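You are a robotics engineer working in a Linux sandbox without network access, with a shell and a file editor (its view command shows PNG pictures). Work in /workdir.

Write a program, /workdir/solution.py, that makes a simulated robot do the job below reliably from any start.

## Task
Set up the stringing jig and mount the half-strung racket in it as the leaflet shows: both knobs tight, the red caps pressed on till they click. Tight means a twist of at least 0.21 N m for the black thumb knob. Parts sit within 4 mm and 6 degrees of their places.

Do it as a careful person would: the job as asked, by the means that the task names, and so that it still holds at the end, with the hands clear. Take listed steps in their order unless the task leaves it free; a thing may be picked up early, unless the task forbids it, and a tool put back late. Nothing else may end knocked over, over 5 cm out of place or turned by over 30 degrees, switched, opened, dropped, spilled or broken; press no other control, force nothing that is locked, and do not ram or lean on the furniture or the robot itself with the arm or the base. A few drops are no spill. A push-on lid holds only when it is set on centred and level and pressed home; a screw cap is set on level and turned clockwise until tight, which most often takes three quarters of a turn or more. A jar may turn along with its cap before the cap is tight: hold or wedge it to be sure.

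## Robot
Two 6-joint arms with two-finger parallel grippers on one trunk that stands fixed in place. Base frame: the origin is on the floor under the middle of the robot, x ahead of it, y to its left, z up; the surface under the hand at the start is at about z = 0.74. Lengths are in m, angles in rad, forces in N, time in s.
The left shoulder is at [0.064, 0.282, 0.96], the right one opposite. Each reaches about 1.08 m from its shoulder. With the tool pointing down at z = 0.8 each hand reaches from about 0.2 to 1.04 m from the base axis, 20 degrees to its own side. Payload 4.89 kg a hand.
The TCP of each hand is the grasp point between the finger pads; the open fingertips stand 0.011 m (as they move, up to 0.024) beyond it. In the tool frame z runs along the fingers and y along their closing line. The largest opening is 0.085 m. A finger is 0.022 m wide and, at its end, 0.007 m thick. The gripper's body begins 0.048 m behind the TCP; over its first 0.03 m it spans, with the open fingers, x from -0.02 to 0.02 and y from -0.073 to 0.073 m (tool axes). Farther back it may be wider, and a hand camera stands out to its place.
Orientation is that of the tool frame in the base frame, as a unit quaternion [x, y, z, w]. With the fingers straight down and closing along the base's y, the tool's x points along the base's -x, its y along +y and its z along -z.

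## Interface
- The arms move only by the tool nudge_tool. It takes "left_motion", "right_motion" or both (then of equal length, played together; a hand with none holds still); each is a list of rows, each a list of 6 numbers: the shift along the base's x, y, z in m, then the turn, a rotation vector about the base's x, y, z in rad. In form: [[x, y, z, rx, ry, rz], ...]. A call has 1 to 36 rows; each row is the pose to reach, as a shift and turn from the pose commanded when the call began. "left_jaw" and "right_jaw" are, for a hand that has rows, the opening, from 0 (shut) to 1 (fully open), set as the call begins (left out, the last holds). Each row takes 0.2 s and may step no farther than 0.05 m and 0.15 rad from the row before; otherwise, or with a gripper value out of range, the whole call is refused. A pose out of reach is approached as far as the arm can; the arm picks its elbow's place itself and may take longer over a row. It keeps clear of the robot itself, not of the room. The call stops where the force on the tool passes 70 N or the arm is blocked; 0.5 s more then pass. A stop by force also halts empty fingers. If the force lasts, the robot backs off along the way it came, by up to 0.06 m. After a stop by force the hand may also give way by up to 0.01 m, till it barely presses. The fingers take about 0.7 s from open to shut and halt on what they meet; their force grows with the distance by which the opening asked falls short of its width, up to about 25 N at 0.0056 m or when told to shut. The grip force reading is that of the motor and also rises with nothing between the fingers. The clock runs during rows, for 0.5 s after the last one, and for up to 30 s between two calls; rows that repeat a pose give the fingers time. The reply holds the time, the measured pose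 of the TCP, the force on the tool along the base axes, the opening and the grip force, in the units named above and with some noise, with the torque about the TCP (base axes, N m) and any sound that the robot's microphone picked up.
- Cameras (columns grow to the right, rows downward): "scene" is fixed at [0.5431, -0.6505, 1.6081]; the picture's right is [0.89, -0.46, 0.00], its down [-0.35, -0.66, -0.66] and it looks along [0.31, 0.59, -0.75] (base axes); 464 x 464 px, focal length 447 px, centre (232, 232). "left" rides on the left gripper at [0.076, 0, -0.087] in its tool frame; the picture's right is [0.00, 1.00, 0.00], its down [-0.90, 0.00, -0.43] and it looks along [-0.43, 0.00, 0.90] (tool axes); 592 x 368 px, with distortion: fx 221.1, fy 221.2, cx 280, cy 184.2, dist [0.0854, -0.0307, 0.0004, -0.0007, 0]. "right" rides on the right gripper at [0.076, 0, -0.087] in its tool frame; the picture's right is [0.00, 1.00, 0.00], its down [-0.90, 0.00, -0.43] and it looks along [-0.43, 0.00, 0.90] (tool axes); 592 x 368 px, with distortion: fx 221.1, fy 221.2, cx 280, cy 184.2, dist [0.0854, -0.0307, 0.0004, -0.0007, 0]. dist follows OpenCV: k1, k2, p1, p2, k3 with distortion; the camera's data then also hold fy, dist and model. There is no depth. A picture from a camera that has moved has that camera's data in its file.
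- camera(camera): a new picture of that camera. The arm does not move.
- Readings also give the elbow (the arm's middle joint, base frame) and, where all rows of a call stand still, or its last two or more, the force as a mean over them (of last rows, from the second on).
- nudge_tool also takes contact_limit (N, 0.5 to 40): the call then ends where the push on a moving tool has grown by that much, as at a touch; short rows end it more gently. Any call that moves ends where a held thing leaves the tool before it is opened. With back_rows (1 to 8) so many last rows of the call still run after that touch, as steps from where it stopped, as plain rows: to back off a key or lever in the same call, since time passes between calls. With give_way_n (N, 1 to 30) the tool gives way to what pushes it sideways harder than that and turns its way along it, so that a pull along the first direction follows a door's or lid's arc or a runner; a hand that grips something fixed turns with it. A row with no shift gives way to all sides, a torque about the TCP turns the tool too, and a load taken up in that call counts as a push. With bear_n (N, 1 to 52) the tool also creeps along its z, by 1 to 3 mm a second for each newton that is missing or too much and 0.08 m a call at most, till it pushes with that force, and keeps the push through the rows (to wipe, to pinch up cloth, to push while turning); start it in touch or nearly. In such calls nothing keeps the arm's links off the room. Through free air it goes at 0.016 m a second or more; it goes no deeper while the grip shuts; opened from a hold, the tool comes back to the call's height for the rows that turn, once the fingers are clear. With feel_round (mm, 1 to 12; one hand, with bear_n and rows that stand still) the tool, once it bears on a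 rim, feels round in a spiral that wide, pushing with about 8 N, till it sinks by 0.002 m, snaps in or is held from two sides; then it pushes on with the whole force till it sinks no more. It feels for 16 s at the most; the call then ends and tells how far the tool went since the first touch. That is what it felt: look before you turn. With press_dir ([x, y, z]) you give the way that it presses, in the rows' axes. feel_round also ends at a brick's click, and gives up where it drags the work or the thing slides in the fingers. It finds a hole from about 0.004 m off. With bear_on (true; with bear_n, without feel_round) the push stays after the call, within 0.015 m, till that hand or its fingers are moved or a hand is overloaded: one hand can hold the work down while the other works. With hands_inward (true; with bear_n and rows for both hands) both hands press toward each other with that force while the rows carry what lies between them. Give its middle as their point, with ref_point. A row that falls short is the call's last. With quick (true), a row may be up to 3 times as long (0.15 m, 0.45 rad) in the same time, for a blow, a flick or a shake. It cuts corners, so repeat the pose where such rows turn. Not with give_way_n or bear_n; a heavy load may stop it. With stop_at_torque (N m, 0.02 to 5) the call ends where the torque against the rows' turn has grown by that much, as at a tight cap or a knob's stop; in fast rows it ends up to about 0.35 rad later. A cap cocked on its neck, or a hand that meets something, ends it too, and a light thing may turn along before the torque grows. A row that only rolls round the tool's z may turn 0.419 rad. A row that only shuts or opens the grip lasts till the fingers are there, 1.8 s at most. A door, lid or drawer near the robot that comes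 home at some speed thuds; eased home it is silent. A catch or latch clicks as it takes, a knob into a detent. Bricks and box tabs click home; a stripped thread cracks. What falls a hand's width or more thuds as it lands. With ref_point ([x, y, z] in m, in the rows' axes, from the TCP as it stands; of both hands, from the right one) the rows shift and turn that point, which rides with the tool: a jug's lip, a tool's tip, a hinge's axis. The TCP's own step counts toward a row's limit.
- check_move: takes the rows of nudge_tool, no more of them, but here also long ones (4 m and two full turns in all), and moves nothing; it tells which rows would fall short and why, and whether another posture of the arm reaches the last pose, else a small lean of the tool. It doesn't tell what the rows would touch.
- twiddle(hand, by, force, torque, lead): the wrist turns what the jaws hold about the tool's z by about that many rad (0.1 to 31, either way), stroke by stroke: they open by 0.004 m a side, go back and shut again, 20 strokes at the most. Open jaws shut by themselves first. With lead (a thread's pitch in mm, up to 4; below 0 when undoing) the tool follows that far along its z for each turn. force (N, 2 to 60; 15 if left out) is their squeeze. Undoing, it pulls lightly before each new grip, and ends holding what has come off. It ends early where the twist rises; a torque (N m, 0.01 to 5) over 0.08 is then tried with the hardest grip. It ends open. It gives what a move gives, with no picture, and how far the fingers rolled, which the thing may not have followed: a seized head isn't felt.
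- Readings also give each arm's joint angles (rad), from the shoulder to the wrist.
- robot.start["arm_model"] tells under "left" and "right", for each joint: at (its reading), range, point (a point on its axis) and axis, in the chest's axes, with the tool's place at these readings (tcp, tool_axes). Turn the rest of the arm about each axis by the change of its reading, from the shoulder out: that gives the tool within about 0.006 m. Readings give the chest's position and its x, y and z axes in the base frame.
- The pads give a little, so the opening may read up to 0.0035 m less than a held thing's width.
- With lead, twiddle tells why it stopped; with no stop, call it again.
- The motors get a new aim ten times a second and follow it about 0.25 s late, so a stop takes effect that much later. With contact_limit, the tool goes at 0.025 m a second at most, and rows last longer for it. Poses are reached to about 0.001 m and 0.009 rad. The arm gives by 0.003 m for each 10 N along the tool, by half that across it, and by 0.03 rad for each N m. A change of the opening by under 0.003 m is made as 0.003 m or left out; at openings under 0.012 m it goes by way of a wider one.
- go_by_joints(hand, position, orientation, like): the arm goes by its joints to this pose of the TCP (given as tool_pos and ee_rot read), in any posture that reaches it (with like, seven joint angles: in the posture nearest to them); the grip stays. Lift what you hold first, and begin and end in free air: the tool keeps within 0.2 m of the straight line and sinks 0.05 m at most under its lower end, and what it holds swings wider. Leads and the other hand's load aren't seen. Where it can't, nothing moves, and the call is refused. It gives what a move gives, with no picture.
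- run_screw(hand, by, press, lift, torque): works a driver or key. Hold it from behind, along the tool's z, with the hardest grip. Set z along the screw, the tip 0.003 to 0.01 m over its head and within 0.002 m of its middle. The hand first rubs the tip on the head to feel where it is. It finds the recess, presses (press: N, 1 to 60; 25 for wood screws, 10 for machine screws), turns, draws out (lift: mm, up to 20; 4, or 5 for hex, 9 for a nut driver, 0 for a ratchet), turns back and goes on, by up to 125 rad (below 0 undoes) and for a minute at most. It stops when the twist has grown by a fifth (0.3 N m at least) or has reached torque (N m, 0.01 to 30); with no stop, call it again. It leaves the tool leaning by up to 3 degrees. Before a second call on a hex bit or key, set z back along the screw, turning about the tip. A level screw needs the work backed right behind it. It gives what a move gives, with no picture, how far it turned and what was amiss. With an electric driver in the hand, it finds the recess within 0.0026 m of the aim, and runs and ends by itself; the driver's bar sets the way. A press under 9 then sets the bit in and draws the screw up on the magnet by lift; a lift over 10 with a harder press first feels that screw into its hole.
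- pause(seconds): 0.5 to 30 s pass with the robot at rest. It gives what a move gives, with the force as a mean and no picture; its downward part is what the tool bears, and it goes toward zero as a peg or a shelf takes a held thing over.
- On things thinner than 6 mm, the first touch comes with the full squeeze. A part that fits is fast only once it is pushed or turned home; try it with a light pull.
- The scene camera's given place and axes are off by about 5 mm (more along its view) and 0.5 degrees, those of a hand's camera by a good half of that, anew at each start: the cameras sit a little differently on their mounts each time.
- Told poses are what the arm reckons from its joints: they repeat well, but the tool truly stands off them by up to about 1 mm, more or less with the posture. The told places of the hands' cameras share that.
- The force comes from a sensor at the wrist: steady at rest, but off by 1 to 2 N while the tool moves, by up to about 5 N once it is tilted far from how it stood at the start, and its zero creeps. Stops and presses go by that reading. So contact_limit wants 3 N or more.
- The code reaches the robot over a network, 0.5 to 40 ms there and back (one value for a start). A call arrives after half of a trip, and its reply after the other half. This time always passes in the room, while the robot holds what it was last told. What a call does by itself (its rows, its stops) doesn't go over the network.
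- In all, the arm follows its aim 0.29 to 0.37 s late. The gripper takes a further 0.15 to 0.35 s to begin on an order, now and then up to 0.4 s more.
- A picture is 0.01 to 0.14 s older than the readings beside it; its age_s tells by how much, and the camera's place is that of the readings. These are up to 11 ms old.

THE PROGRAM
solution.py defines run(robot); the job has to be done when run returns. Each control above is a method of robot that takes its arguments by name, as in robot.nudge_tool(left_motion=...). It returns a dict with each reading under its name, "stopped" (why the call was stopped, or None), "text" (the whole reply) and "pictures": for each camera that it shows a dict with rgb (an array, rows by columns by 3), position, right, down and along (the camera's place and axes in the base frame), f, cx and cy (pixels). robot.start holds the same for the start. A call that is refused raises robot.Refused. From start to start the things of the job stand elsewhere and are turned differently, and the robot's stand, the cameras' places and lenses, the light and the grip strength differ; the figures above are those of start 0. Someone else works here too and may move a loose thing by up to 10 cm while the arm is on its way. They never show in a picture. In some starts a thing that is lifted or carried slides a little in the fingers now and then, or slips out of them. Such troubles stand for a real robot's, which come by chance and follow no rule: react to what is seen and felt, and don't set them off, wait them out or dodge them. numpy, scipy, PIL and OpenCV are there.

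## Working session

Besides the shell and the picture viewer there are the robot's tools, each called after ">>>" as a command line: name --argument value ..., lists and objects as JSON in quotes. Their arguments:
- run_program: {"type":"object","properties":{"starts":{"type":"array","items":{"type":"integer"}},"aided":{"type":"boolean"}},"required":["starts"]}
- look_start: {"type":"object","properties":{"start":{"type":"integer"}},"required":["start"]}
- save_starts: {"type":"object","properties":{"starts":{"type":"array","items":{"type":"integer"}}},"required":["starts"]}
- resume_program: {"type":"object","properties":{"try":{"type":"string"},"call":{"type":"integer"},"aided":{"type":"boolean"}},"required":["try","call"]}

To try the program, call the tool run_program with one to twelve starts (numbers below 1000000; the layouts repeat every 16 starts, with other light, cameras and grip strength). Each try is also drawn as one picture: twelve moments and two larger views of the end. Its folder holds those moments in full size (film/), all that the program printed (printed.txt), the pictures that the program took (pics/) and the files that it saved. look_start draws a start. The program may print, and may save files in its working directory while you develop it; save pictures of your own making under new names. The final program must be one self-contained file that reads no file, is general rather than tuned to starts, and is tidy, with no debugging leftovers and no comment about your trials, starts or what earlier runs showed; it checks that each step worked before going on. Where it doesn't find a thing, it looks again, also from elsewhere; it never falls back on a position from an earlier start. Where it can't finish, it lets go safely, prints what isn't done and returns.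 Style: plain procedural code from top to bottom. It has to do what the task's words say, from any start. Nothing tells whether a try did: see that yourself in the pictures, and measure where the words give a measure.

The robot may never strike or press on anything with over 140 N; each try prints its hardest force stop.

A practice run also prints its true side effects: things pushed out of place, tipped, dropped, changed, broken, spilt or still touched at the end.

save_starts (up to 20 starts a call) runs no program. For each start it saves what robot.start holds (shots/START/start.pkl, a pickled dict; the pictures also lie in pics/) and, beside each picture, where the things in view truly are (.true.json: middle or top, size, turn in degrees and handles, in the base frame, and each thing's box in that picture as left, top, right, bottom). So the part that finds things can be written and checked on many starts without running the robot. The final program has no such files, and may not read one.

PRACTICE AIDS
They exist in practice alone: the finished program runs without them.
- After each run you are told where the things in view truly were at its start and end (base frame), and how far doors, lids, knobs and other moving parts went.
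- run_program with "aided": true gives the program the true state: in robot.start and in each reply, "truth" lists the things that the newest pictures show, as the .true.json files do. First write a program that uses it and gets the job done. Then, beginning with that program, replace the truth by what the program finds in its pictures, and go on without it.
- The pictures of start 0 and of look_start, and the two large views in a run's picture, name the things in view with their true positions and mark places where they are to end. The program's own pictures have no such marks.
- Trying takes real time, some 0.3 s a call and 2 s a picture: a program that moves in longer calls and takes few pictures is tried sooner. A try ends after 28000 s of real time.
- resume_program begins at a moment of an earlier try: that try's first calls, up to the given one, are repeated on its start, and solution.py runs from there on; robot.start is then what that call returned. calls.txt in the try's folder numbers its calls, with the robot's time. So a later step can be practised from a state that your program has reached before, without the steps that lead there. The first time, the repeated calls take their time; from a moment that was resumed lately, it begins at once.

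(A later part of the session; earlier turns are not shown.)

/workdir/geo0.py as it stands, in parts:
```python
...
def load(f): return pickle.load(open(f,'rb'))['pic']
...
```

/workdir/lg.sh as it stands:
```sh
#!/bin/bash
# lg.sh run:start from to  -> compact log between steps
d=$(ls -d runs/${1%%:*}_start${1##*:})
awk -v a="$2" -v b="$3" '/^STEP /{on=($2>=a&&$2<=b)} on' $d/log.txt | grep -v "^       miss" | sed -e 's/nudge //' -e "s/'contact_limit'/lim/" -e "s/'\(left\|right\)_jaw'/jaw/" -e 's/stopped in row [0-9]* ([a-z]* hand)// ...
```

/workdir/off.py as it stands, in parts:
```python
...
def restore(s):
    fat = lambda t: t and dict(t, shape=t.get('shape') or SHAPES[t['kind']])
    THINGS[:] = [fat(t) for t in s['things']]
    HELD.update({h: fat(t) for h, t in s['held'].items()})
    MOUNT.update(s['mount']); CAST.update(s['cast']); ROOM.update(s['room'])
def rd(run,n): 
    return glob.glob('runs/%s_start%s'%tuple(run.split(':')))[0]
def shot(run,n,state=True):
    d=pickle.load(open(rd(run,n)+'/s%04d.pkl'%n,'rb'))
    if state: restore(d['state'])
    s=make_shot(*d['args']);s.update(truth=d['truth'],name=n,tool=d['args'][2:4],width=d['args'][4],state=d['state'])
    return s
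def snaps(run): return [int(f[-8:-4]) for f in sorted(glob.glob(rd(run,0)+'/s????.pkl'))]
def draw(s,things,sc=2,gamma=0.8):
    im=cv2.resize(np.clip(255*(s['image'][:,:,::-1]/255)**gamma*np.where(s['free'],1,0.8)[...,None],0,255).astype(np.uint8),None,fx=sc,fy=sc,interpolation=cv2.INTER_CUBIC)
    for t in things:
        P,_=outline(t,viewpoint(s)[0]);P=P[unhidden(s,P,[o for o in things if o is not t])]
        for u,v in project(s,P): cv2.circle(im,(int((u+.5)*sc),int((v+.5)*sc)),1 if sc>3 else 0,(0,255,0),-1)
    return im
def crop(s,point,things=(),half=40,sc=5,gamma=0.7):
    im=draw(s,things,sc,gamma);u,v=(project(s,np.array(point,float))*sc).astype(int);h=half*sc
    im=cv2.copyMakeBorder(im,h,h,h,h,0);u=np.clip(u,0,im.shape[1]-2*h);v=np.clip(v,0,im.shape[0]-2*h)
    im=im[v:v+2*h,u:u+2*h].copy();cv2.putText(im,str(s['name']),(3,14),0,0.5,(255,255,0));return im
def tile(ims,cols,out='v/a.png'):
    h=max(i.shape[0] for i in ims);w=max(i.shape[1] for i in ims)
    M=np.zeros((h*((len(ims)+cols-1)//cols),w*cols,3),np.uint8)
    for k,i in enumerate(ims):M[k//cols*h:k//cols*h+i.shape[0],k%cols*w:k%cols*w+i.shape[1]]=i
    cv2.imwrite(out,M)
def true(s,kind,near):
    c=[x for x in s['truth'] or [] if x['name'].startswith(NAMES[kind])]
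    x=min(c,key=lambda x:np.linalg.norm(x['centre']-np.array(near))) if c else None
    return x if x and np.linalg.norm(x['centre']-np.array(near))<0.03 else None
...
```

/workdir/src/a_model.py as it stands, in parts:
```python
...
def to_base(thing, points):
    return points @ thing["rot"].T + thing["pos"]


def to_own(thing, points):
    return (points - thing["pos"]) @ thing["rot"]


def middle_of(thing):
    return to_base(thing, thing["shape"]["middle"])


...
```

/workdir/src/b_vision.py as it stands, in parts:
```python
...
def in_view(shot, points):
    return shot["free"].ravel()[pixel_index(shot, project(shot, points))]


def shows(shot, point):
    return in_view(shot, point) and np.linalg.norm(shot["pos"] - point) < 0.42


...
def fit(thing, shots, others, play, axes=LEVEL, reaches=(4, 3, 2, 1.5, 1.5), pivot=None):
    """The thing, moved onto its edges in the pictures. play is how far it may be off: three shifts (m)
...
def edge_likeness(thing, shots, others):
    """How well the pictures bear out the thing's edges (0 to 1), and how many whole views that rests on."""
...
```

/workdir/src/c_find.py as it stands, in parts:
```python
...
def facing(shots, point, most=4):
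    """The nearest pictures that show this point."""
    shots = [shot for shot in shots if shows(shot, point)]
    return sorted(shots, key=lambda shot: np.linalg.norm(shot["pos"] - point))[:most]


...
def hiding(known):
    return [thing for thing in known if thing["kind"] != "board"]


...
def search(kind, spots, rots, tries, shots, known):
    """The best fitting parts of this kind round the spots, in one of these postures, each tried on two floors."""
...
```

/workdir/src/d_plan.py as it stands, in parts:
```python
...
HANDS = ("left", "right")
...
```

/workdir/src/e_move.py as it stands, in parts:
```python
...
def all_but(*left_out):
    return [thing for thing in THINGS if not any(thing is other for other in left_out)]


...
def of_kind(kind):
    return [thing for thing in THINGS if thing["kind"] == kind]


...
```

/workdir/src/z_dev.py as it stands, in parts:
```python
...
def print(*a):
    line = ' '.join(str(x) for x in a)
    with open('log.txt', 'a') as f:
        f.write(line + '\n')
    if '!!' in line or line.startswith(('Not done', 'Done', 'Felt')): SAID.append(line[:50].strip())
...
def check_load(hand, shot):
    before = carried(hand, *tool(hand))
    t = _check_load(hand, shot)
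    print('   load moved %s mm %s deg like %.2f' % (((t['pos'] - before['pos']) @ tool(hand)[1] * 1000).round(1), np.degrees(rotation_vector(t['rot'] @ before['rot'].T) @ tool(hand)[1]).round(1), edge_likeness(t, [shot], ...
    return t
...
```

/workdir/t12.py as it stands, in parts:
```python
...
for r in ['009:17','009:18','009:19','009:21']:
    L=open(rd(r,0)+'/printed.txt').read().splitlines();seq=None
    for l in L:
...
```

View /workdir/runs/012_start33/film.png

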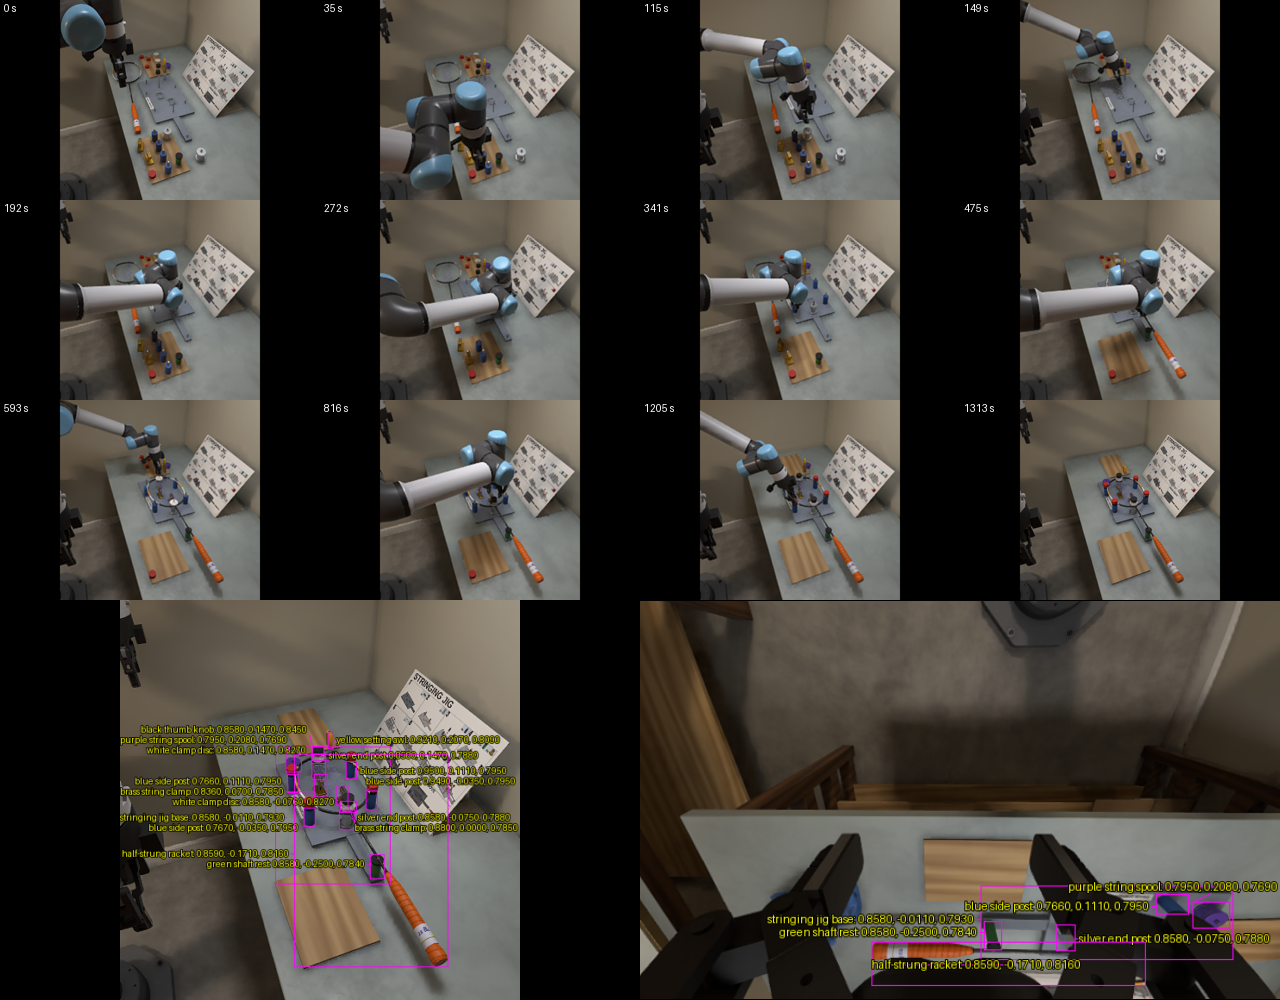

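```bash
cd /workdir && cat > t13.py <<'E'
from off import *
import re
for r in sys.argv[1:]:
    kind=None;out=[]
    for l in open(rd(r,0)+'/log.txt'):
        if l.startswith('PICK'): kind=l[5:].split(' at ')[0]
        if 'snap' in l and '#' in l: n=re.search(r'#(\d+)',l).group(1)
        m=re.search(r'load moved \[(.*?)\] mm \[(.*?)\] deg like (\S+) (.*)',l)
        if m:
            d,a=np.array(m.group(1).split(),float),np.array(m.group(2).split(),float)
            e=re.search(r'err \[(.*?)\]',m.group(4));e=np.array(e.group(1).split(),float) if e else np.zeros(3)
            if np.linalg.norm(d)>3 or abs(a).max()>3 or (kind!='racket' and np.linalg.norm(e)>2.5): print(r,n,kind,d,a,m.group(3),m.group(4))
    ys=[];last=None
    for n in snaps(r):
        tr=pickle.load(open(rd(r,0)+'/s%04d.pkl'%n,'rb'))['truth']
        c=[x for x in tr or [] if 'racket' in x['name']]
        if c and c[0]['centre'][0]>0.84 and c[0]['centre']!=last: last=c[0]['centre'];ys.append((n,*last))
    print(r,'racket',ys, c and c[0]['size'],[ (l.split()[1],l.split('after call ')[1].split(',')[0]) for l in open(rd(r,0)+'/log.txt') if l.startswith('STEP') and 9<=int(l.split()[1])<=18])
E
python t13.py 012:32 012:33 012:37 012:38 012:39
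```

```text
012:32 250 clamp [0.6 0.9 7.3] [-0.6 -0.5  0.2] 0.66 err [ 1.2 -0.4 -1.2] tilt 0.6/0
012:32 289 racket [ 0.   2.7 11.9] [-0.2  0.  -0.6] 0.82 err [ -0.7   1.1 -12.8] tilt 90.3/0
012:32 racket [(289, 0.859, -0.172, 0.883), (291, 0.859, -0.173, 0.866), (297, 0.859, -0.173, 0.816), (501, 0.859, -0.172, 0.816)] [0.2, 0.67, 0.032] [('9', '277'), ('10', '306'), ('11', '326'), ('12', '358'), ('13', '396'), ('14', '417'), ('15', '437'), ('16', '458'), ('17', '479'), ('18', '501')]
012:33 220 racket [0. 1. 9.] [-0.1  0.  -0.2] 0.76 err [-0.1 -0.4 -9.9] tilt 90.1/0
012:33 racket [(220, 0.859, -0.171, 0.883), (222, 0.859, -0.171, 0.863), (228, 0.859, -0.171, 0.816)] [0.2, 0.67, 0.032] [('9', '208'), ('10', '237'), ('11', '257'), ('12', '276'), ('13', '314'), ('14', '335'), ('15', '355'), ('16', '377'), ('17', '399'), ('18', '439')]
012:37 221 racket [ 0.7 -0.5  4. ] [ 0.  -0.2  0.1] 0.74 err [-0.5  0.5 -6.8] tilt 90.0/0
012:37 223 racket [-1.   0.3 -5.7] [-0.  -0.7 -0. ] 0.70 err [-0.8  1.1 -3.8] tilt 89.1/1
012:37 racket [(221, 0.857, -0.121, 0.887), (223, 0.858, -0.123, 0.86), (229, 0.858, -0.122, 0.816), (315, 0.857, -0.122, 0.816), (402, 0.858, -0.123, 0.816)] [0.2, 0.67, 0.032] [('9', '208'), ('10', '238'), ('11', '258'), ('12', '277'), ('13', '315'), ('14', '336'), ('15', '356'), ('16', '377'), ('17', '402'), ('18', '430')]
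012:38 220 racket [ 0.  -0.  11.2] [-0.3  0.1  0.2] 0.88 err [ -0.2   2.8 -11.1] tilt 90.0/0
012:38 415 cap [-4.5  0.  -8.3] [  0. -43.   0.] 0.78 
012:38 508 cap [0.4 0.  1.2] [-0.   5.7  0. ] 0.70 
012:38 552 cap [-6.6  0.  -2.7] [  0. -48.   0.] 0.75 
012:38 racket [(220, 0.858, -0.173, 0.882), (222, 0.858, -0.175, 0.865), (228, 0.859, -0.174, 0.816), (404, 0.858, -0.174, 0.816)] [0.2, 0.67, 0.032] [('9', '208'), ('10', '237'), ('11', '270'), ('12', '308'), ('13', '404'), ('14', '480'), ('15', '518'), ('16', '540'), ('17', '590'), ('18', '611')]
012:39 309 knob [ -5.6   0.  -10.2] [  0.  -38.5   0. ] 0.70 no truth near
012:39 racket [(223, 0.858, -0.171, 0.883), (225, 0.857, -0.171, 0.852), (231, 0.858, -0.172, 0.816)] [0.2, 0.67, 0.032] [('9', '211'), ('10', '240'), ('11', '262'), ('12', '281')]
```

```bash
cd /workdir && python - <<'E'
import json,glob
f=glob.glob('shots/0/pics/*scene*.true.json')[0];d=json.load(open(f))
d=d if isinstance(d,list) else d.get('things',d)
for x in d:
    if 'racket' in x['name'] or 'jig' in x['name']: print(x)
E
cat > t10.py <<'E'
from off import *
ims=[]
for r,n in (('012:33',228),('012:38',228)):
    s=shot(r,n);print(s['hand'],s['tool'][0]);ims.append(draw(s,[],2,0.7)[:, 150:1000])
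for r,n in (('012:33',257),('012:38',243)):
    n=min(snaps(r),key=lambda k:abs(k-n));print(n)
for r in('012:33','012:38'):
    n=snaps(r)[-2];s=shot(r,n);ims.append(draw(s,[],2,0.7)[:, 150:1000])
tile(ims,2)
E
python t10.py
```

```text
{'name': 'stringing jig base', 'centre': [0.858, -0.011, 0.793], 'size': [0.513, 0.224, 0.105], 'yaw': -90.0, 'tilt': 0, 'foot_top_z': [0.74, 0.845], 'box': [174, 164, 289, 325]}
{'name': 'half-strung racket', 'centre': [0.685, 0.19, 0.751], 'size': [0.2, 0.67, 0.032], 'yaw': -7.0, 'tilt': 1, 'foot_top_z': [0.729, 0.772], 'box': [110, 192, 175, 318]}
right [ 0.859  -0.1848  0.8983]
right [ 0.8582 -0.1858  0.8982]
257
242
```

View /workdir/v/a.png

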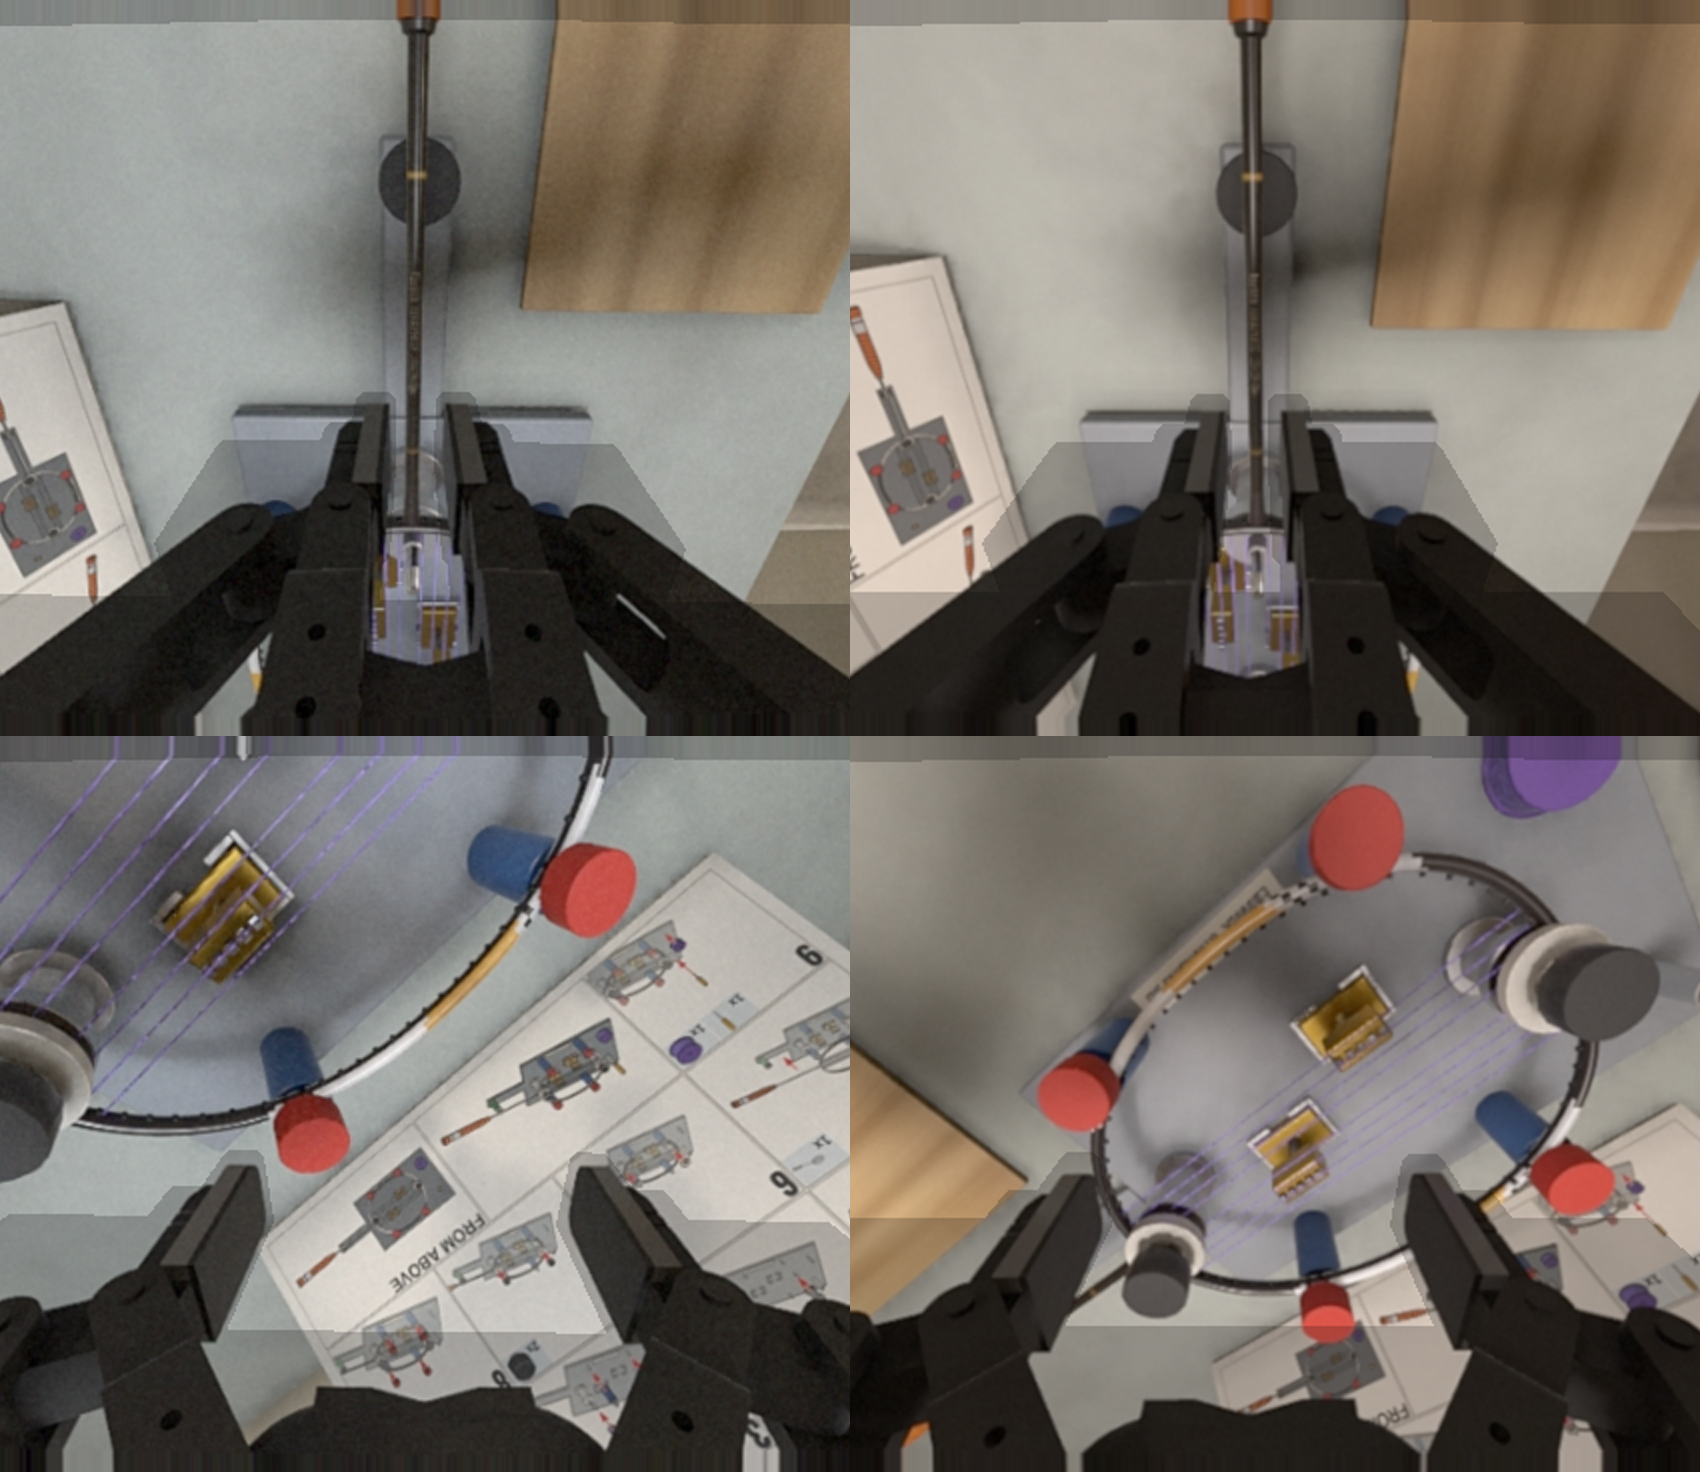

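View /workdir/start0/pics/000_scene.png

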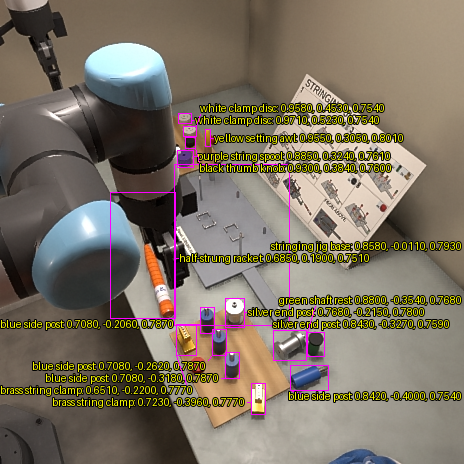

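```bash
cd /workdir && cat > t10.py <<'E'
from off import *
import re
for r in ('012:32','012:33','012:37','012:38','009:17','009:18','009:19','009:21'):
    ns=snaps(r);S=[shot(r,n,False) for n in ns[-30:]];last=shot(r,ns[-1])
    jig=of_kind('jig')[0];rk=of_kind('racket')[0]
    S=[s for s in S if s['hand']=='left' and in_view(s,to_base(rk,rk['shape']['frame'])).mean()>0.4 and s['tool'][0][2]>0.88 and np.linalg.norm(s['tool'][0][:2]-jig['pos'][:2])<0.2][-8:]
    head=dict(rk,shape=dict(rk['shape'],points=rk['shape']['points'][:1],steps=rk['shape']['steps'][:1]))
    K=hiding(all_but(rk))
    j=fit(jig,S,hiding(all_but(jig)),(0.002,0.002,0,0,0,.3))
    f=fit(head,S,K,(0.004,0.004,0.0005,0.1,0.1,1),reaches=(4,3,2,1.5,1.5))
    tr=[x for s in S for x in s['truth'] if 'racket' in x['name']][-1]['centre'];tj=[x for s in S for x in s['truth'] if 'jig' in x['name']][-1]['centre']
    print(r,len(S),'head in jig',(to_own(j,f['pos'])*1000).round(1),'truth-jig',(np.array(tr)-tj).round(3),'like %.2f'%edge_likeness(f,S,K)[0])
    # err at pick
    for l in open(glob.glob(rd(r,0)+'/log.txt')[0] if r<'02' and r>'011' else rd(r,0)+'/printed.txt'):
        if l.startswith('PICK'): on='racket' in l[:12]
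        if l.startswith(' picked') and on: print('     ',l.strip())
E
python t10.py; ./lg.sh 012:33 9 9 | grep -v "snap" | head -40
```

```text
012:32 8 head in jig [ 1.4  0.9 75.5] truth-jig [ 0.001 -0.161  0.023] like 0.58
      picked score -1.00 err [ 1.3  1.1 -0.9] tilt 91.2/1
012:33 8 head in jig [ 1.1 -0.9 75.6] truth-jig [ 0.001 -0.16   0.023] like 0.63
      picked score -1.00 err [ 0.9 -0.6 -1.5] tilt 91.0/1
012:37 8 head in jig [ 0.2  1.1 75.2] truth-jig [ 0.    -0.162  0.023] like 0.49
      picked score -1.00 err [-0.7  1.  -2.1] tilt 91.0/1
012:38 8 head in jig [ 0.5 -0.1 75.9] truth-jig [ 0.    -0.163  0.023] like 0.47
      picked score -1.00 err [ 0.5  2.8 -1.4] tilt 91.3/1
009:17 8 head in jig [ 1.7  0.8 75.4] truth-jig [-0.001 -0.164  0.023] like 0.46
      picked score 0.69 err [ 0.8  4.  -2.1] tilt 91.3/1
009:18 8 head in jig [ 0.6 -0.6 76.5] truth-jig [ 0.    -0.164  0.023] like 0.53
      picked score 0.70 err [ 0.3  3.7 -1.2] tilt 91.3/1
009:19 8 head in jig [ 1.5 -1.1 76. ] truth-jig [ 0.004 -0.161  0.023] like 0.62
      picked score 0.70 err [ 0.9  3.6 -1.2] tilt 91.3/1
009:21 7 head in jig [ 0.   1.1 76.7] truth-jig [ 0.    -0.164  0.023] like 0.42
      picked score 0.74 err [ 0.4  4.2 -2. ] tilt 91.2/1
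STEP 9 ('racket', 0, 0, .076) after call 208, 1015s (moves 688, cam 105)
PICK racket at [.6859 .1894 .7495] lean 91 by right tilt 90 cost 0.3 to ('racket', 0, 0, .076)
 #209 t450 r n9 {jaw: 1.0} -> [.686 .1895 .9126] w.0853 F[ 0.2 -0.2 -1. ] 
 #211 t454 r n15 {jaw: .182} -> [.684 .1767 .8987] w.0156 F[-0.2 0.5 -0.5] 
 #213 t456 r n6 -> [.6845 .1757 .8047] w.0156 F[-0.1 0.3 -0.3] 
 #215 t458 r n3 -> [.6841 .1765 .8056] w.0156 F[-0.2 -0.1 -0.6] 
 #216 t461 r n10 {lim: 5} -> [.6843 .1766 .769 ] w.0156 F[-0.4 0. -0.7] 
 #217 t462 r n4 {jaw: 0.0} -> [.6842 .1767 .7689] w.0072 F[-0.6 0. -0.6] 
 picked score -1.00 err [ 0.9 -0.6 -1.5] tilt 91.0/1
 #218 t465 r n8 -> [.6841 .1766 .8987] w.0072 F[-0.3 0.2 -2.1] 
 #219 t468 r n14 -> [ .8593 -.1845 .9011] w.0072 F[-0.8 0.6 -1.6] 
 load moved [0. 1. 9.] mm [-0.1 0. -0.2] deg like 0.76 err [-0.1 -0.4 -9.9] tilt 90.1/0
 jig moved [-0.5 -1.5] mm at [.8579 .0341 0.74 ] yaw 0.24
 #221 t470 r n5 -> [ .8592 -.1854 .8814] w.0072 F[-0.5 0. -1.2] 
 load moved [ 0. -0. -0.8] mm [-0. 0.1 0. ] deg like 0.70 err [-0.3 -1.3 -8.6] tilt 90.2/0
 jig moved [-0.4 0.3] mm at [.8575 .0344 0.74 ] yaw 0.21
 #223 t472 r n4 -> [ .8592 -.1852 .8801] w.0072 F[-0.1 0.3 -1.3] 
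 #224 t475 r n10 {lim: 4} -> [ .8587 -.1849 .8668] w.0072 F[-0.1 0.2 -1.2] 
 #225 t478 r n11 {lim: 6} -> [ .8593 -.1849 .839 ] w.0072 F[ 0.3 0.4 -1.2] 
 left to go -3.9 
 #226 t479 r n4 {jaw: .182} -> [ .8593 -.1849 .839 ] w.0159 F[ 0. 0.4 -0.3] 
 #227 t481 r n5 -> [ .859 -.1848 .8983] w.0159 F[-0.5 -0.1 -1.3] 
 #229 t486 r n17 {jaw: 1.0} -> [ .807 -.2252 .9165] w.0853 F[ 0. 0.3 -1. ] 
 #230 t487 r n5 {jaw: 1.0} -> [ .7985 -.2323 .9198] w.0853 F[-0.1 0.1 -1. ] 
 #232 t491 r n15 {jaw: 1.0} -> [ .9079 -.2323 .9197] w.0853 F[-0.5 0.2 -0.5] 
 #234 t495 r n16 {jaw: 1.0} -> [ .8906 -.1184 .9196] w.0853 F[-0.1 -0.2 -0.8] 
 #236 t499 r n14 {jaw: 1.0} -> [ .7987 -.1113 .9204] w.0853 F[ 0.1 0.2 -0.4] 
 shown racket 0.60 views 0.5 lean 90.1 err [ 0.7 -0.8 0.4] tilt 90.1/0
 placed err [-0.7 -1.1 -0. ] tilt 90.0/0
```

```bash
cd /workdir && cat > t10.py <<'E'
from off import *
import re
ims=[]
for r in ('012:33','009:18','012:38'):
    ns=snaps(r);S=[shot(r,n,False) for n in ns];last=shot(r,ns[-1])
    jig=of_kind('jig')[0];rk=of_kind('racket')[0]
    # pictures with the racket seated but no discs/caps yet, over the jig
    ok=[s for s in S if any('racket' in x['name'] and x['centre'][2]==0.816 for x in s['truth'] or []) and np.linalg.norm(s['tool'][0][:2]-jig['pos'][:2])<0.2]
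    for y in (-0.1255,0.1255):
        pt=to_base(jig,np.array([0,y,0.076]))
        c=[s for s in ok if shows(s,pt) and not any('disc' in x['name'] and np.linalg.norm(np.array(x['centre'])-pt)<0.03 for x in s['truth'])]
        c=facing(c,pt,2)
        for s in c:
            restore(s['state']);ims.append(crop(s,pt,[rk]+of_kind('end post'),half=45,sc=4))
        ims+=[np.zeros((10,10,3),np.uint8)]*(2-len(c))
tile(ims,4)
E
python t10.py
```

```text
(no output)
```

View /workdir/v/a.png

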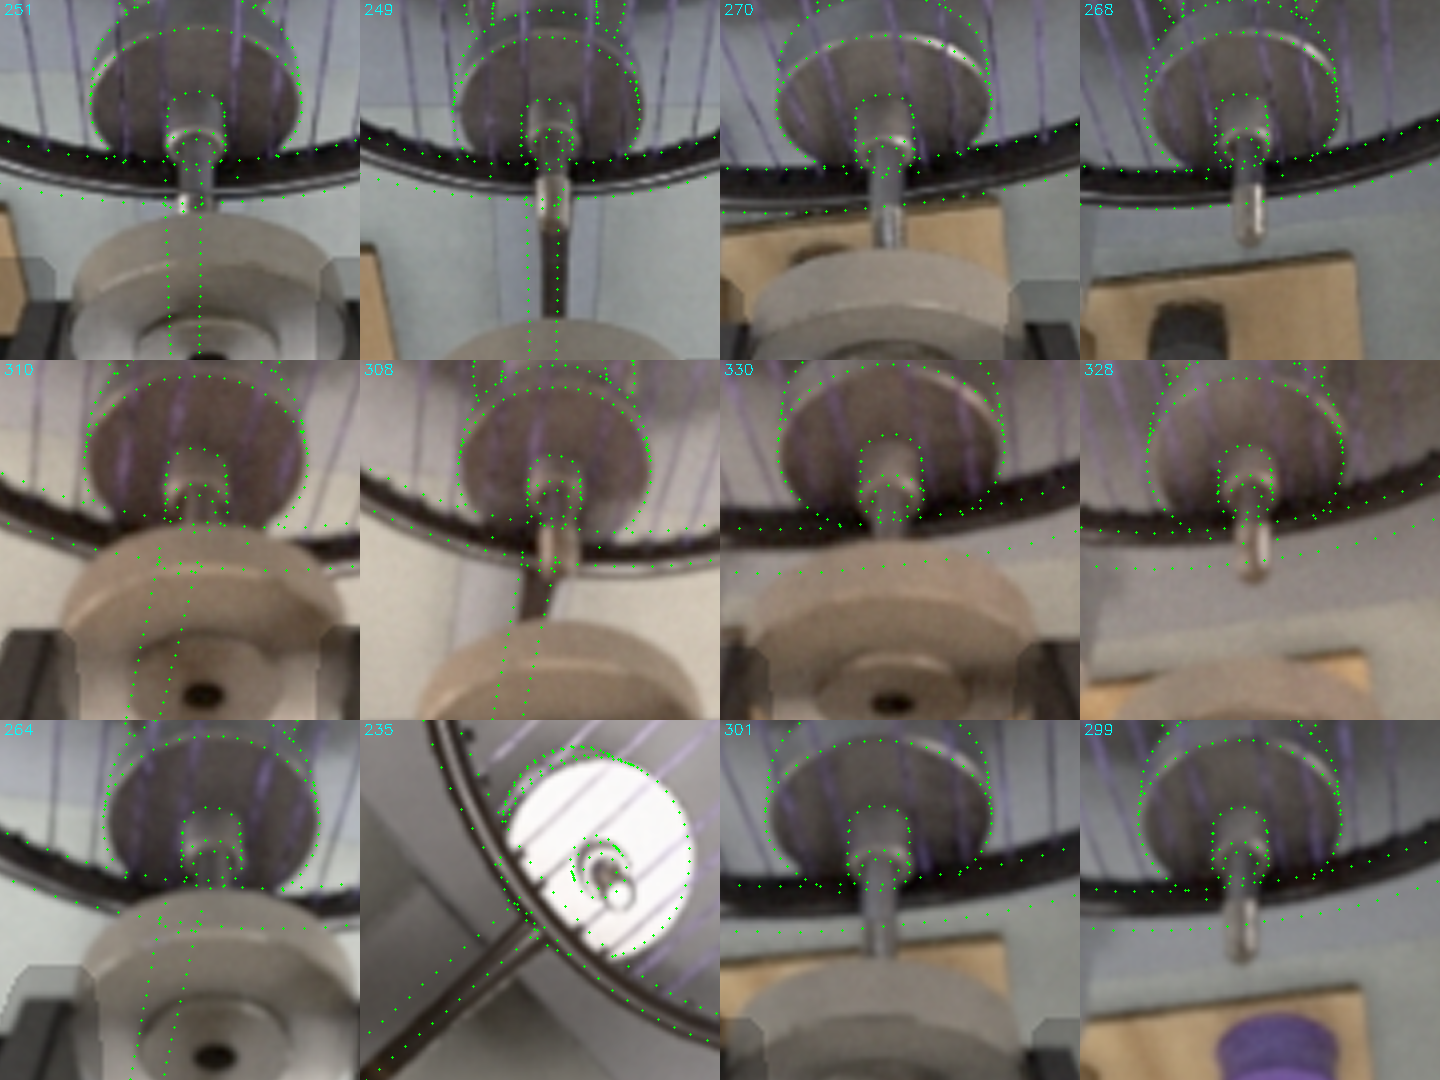

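```bash
cd /workdir && cat > t10.py <<'E'
from off import *
import re
RUNS='010:16 009:17 009:18 009:19 010:20 009:21 010:22 010:23 010:24 010:25 010:26 010:27 010:28 010:29 010:30 010:31 012:32 012:33 012:37 012:38 012:39'.split()
for a in RUNS:
    st=pickle.load(open(rd(a,0)+'/cp00.pkl','rb'));restore(st)
    S=[shot(a,n,False) for n in snaps(a) if 2<n<=st['calls']]
    j=of_kind('jig')[0];rk=of_kind('racket')[0];tr=[x for x in S[0]['truth'] if 'racket' in x['name']][0]
    y0=round((j['pos'][1]-0.0355)/0.05)*0.05+0.0355
    o=[]
    for h in HANDS:
        f=fit(j,[s for s in S if s['hand']==h][:3],[],(0.003,0.003,0,0,0,1));o.append('%s %s %.2f'%(h[0],((f['pos']-[0.858,y0,0])*1000).round(1)[:2],np.degrees(f['rot'][1,0])))
    print(a,*o,'racket err',((middle_of(rk)-tr['centre'])*1000).round(1))
E
python t10.py; grep -h "jig moved" runs/012_start3*/log.txt | awk '{print $NF}' | sort -n | awk '{a[NR]=$1}END{print a[1],a[int(NR/4)],a[int(NR/2)],a[int(3*NR/4)],a[NR]}'
```

```text
010:16 l [-0.2  0.2] 0.16 r [-0.6  0.5] 0.35 racket err [-0.7  1.  -1.9]
009:17 l [ 1.3 -0.1] 0.16 r [-0.3 -0.2] 0.23 racket err [ 1.  -0.1 -1.1]
009:18 l [ 0.2 -0.1] -0.12 r [-0.1  0.1] 0.00 racket err [ 0.4  0.  -1.3]
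009:19 l [ 0.7 -1.3] -0.20 r [ 0.4 -0.3] 0.08 racket err [ 1.3 -0.9 -1.3]
010:20 l [-0.9  0.4] -0.21 r [-0.3  0.6] 0.22 racket err [-0.5  0.6 -1.9]
009:21 l [-1.2 -0.5] 0.04 r [-0.7  0.2] 0.06 racket err [-0.7  2.  -0.8]
010:22 l [-0.9 -0.8] 0.12 r [-0.4  0.9] -0.09 racket err [-0.8  0.6 -1.4]
010:23 l [-0.2  0.2] -0.29 r [-0.3  0.6] -0.14 racket err [ 0.   1.5 -1.6]
010:24 l [0.1 1.2] -0.17 r [ 0.1 -0.3] -0.02 racket err [ 0.8  4.1 -1.8]
010:25 l [-0.7  0.1] -0.04 r [-0.2  1. ] 0.12 racket err [-0.8 -1.  -1. ]
010:26 l [-1.   0.8] 0.07 r [0.  0.7] 0.20 racket err [-1.2 -0.1 -0.9]
010:27 l [0.9 0.7] 0.01 r [-1.   0.8] 0.39 racket err [ 1.1  2.5 -0.5]
010:28 l [ 0.1 -0.9] -0.02 r [ 0.3 -0.1] 0.05 racket err [ 0.2 -0.7 -1.3]
010:29 l [0.7 0.2] -0.04 r [ 1.1 -0.2] 0.05 racket err [ 0.8  3.  -1.1]
010:30 l [-0.8 -0.6] -0.12 r [-0.6  0.8] 0.53 racket err [-0.6 -1.4 -1.2]
010:31 l [-1.4 -0.8] -0.17 r [-0.  1.] 0.39 racket err [-1.1 -1.  -1.8]
012:32 l [ 1.  -0.1] 0.18 r [-0.3  0.3] 0.37 racket err [ 1.3  1.1 -0.9]
012:33 l [ 0.6 -0. ] -0.14 r [0.5 0.2] 0.27 racket err [ 0.9 -0.6 -1.5]
012:37 l [-1.2  0.2] -0.40 r [-0.5  0.7] 0.14 racket err [-0.7  1.  -2.1]
012:38 l [-0.1 -0.4] -0.10 r [-0.1  0.2] 0.18 racket err [ 0.5  2.8 -1.4]
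012:39 l [ 0.1 -0.3] -0.05 r [-0.6  0.1] 0.05 racket err [ 0.1 -0.1 -0.6]
-0.47 -0.14 0.08 0.25 0.55
```

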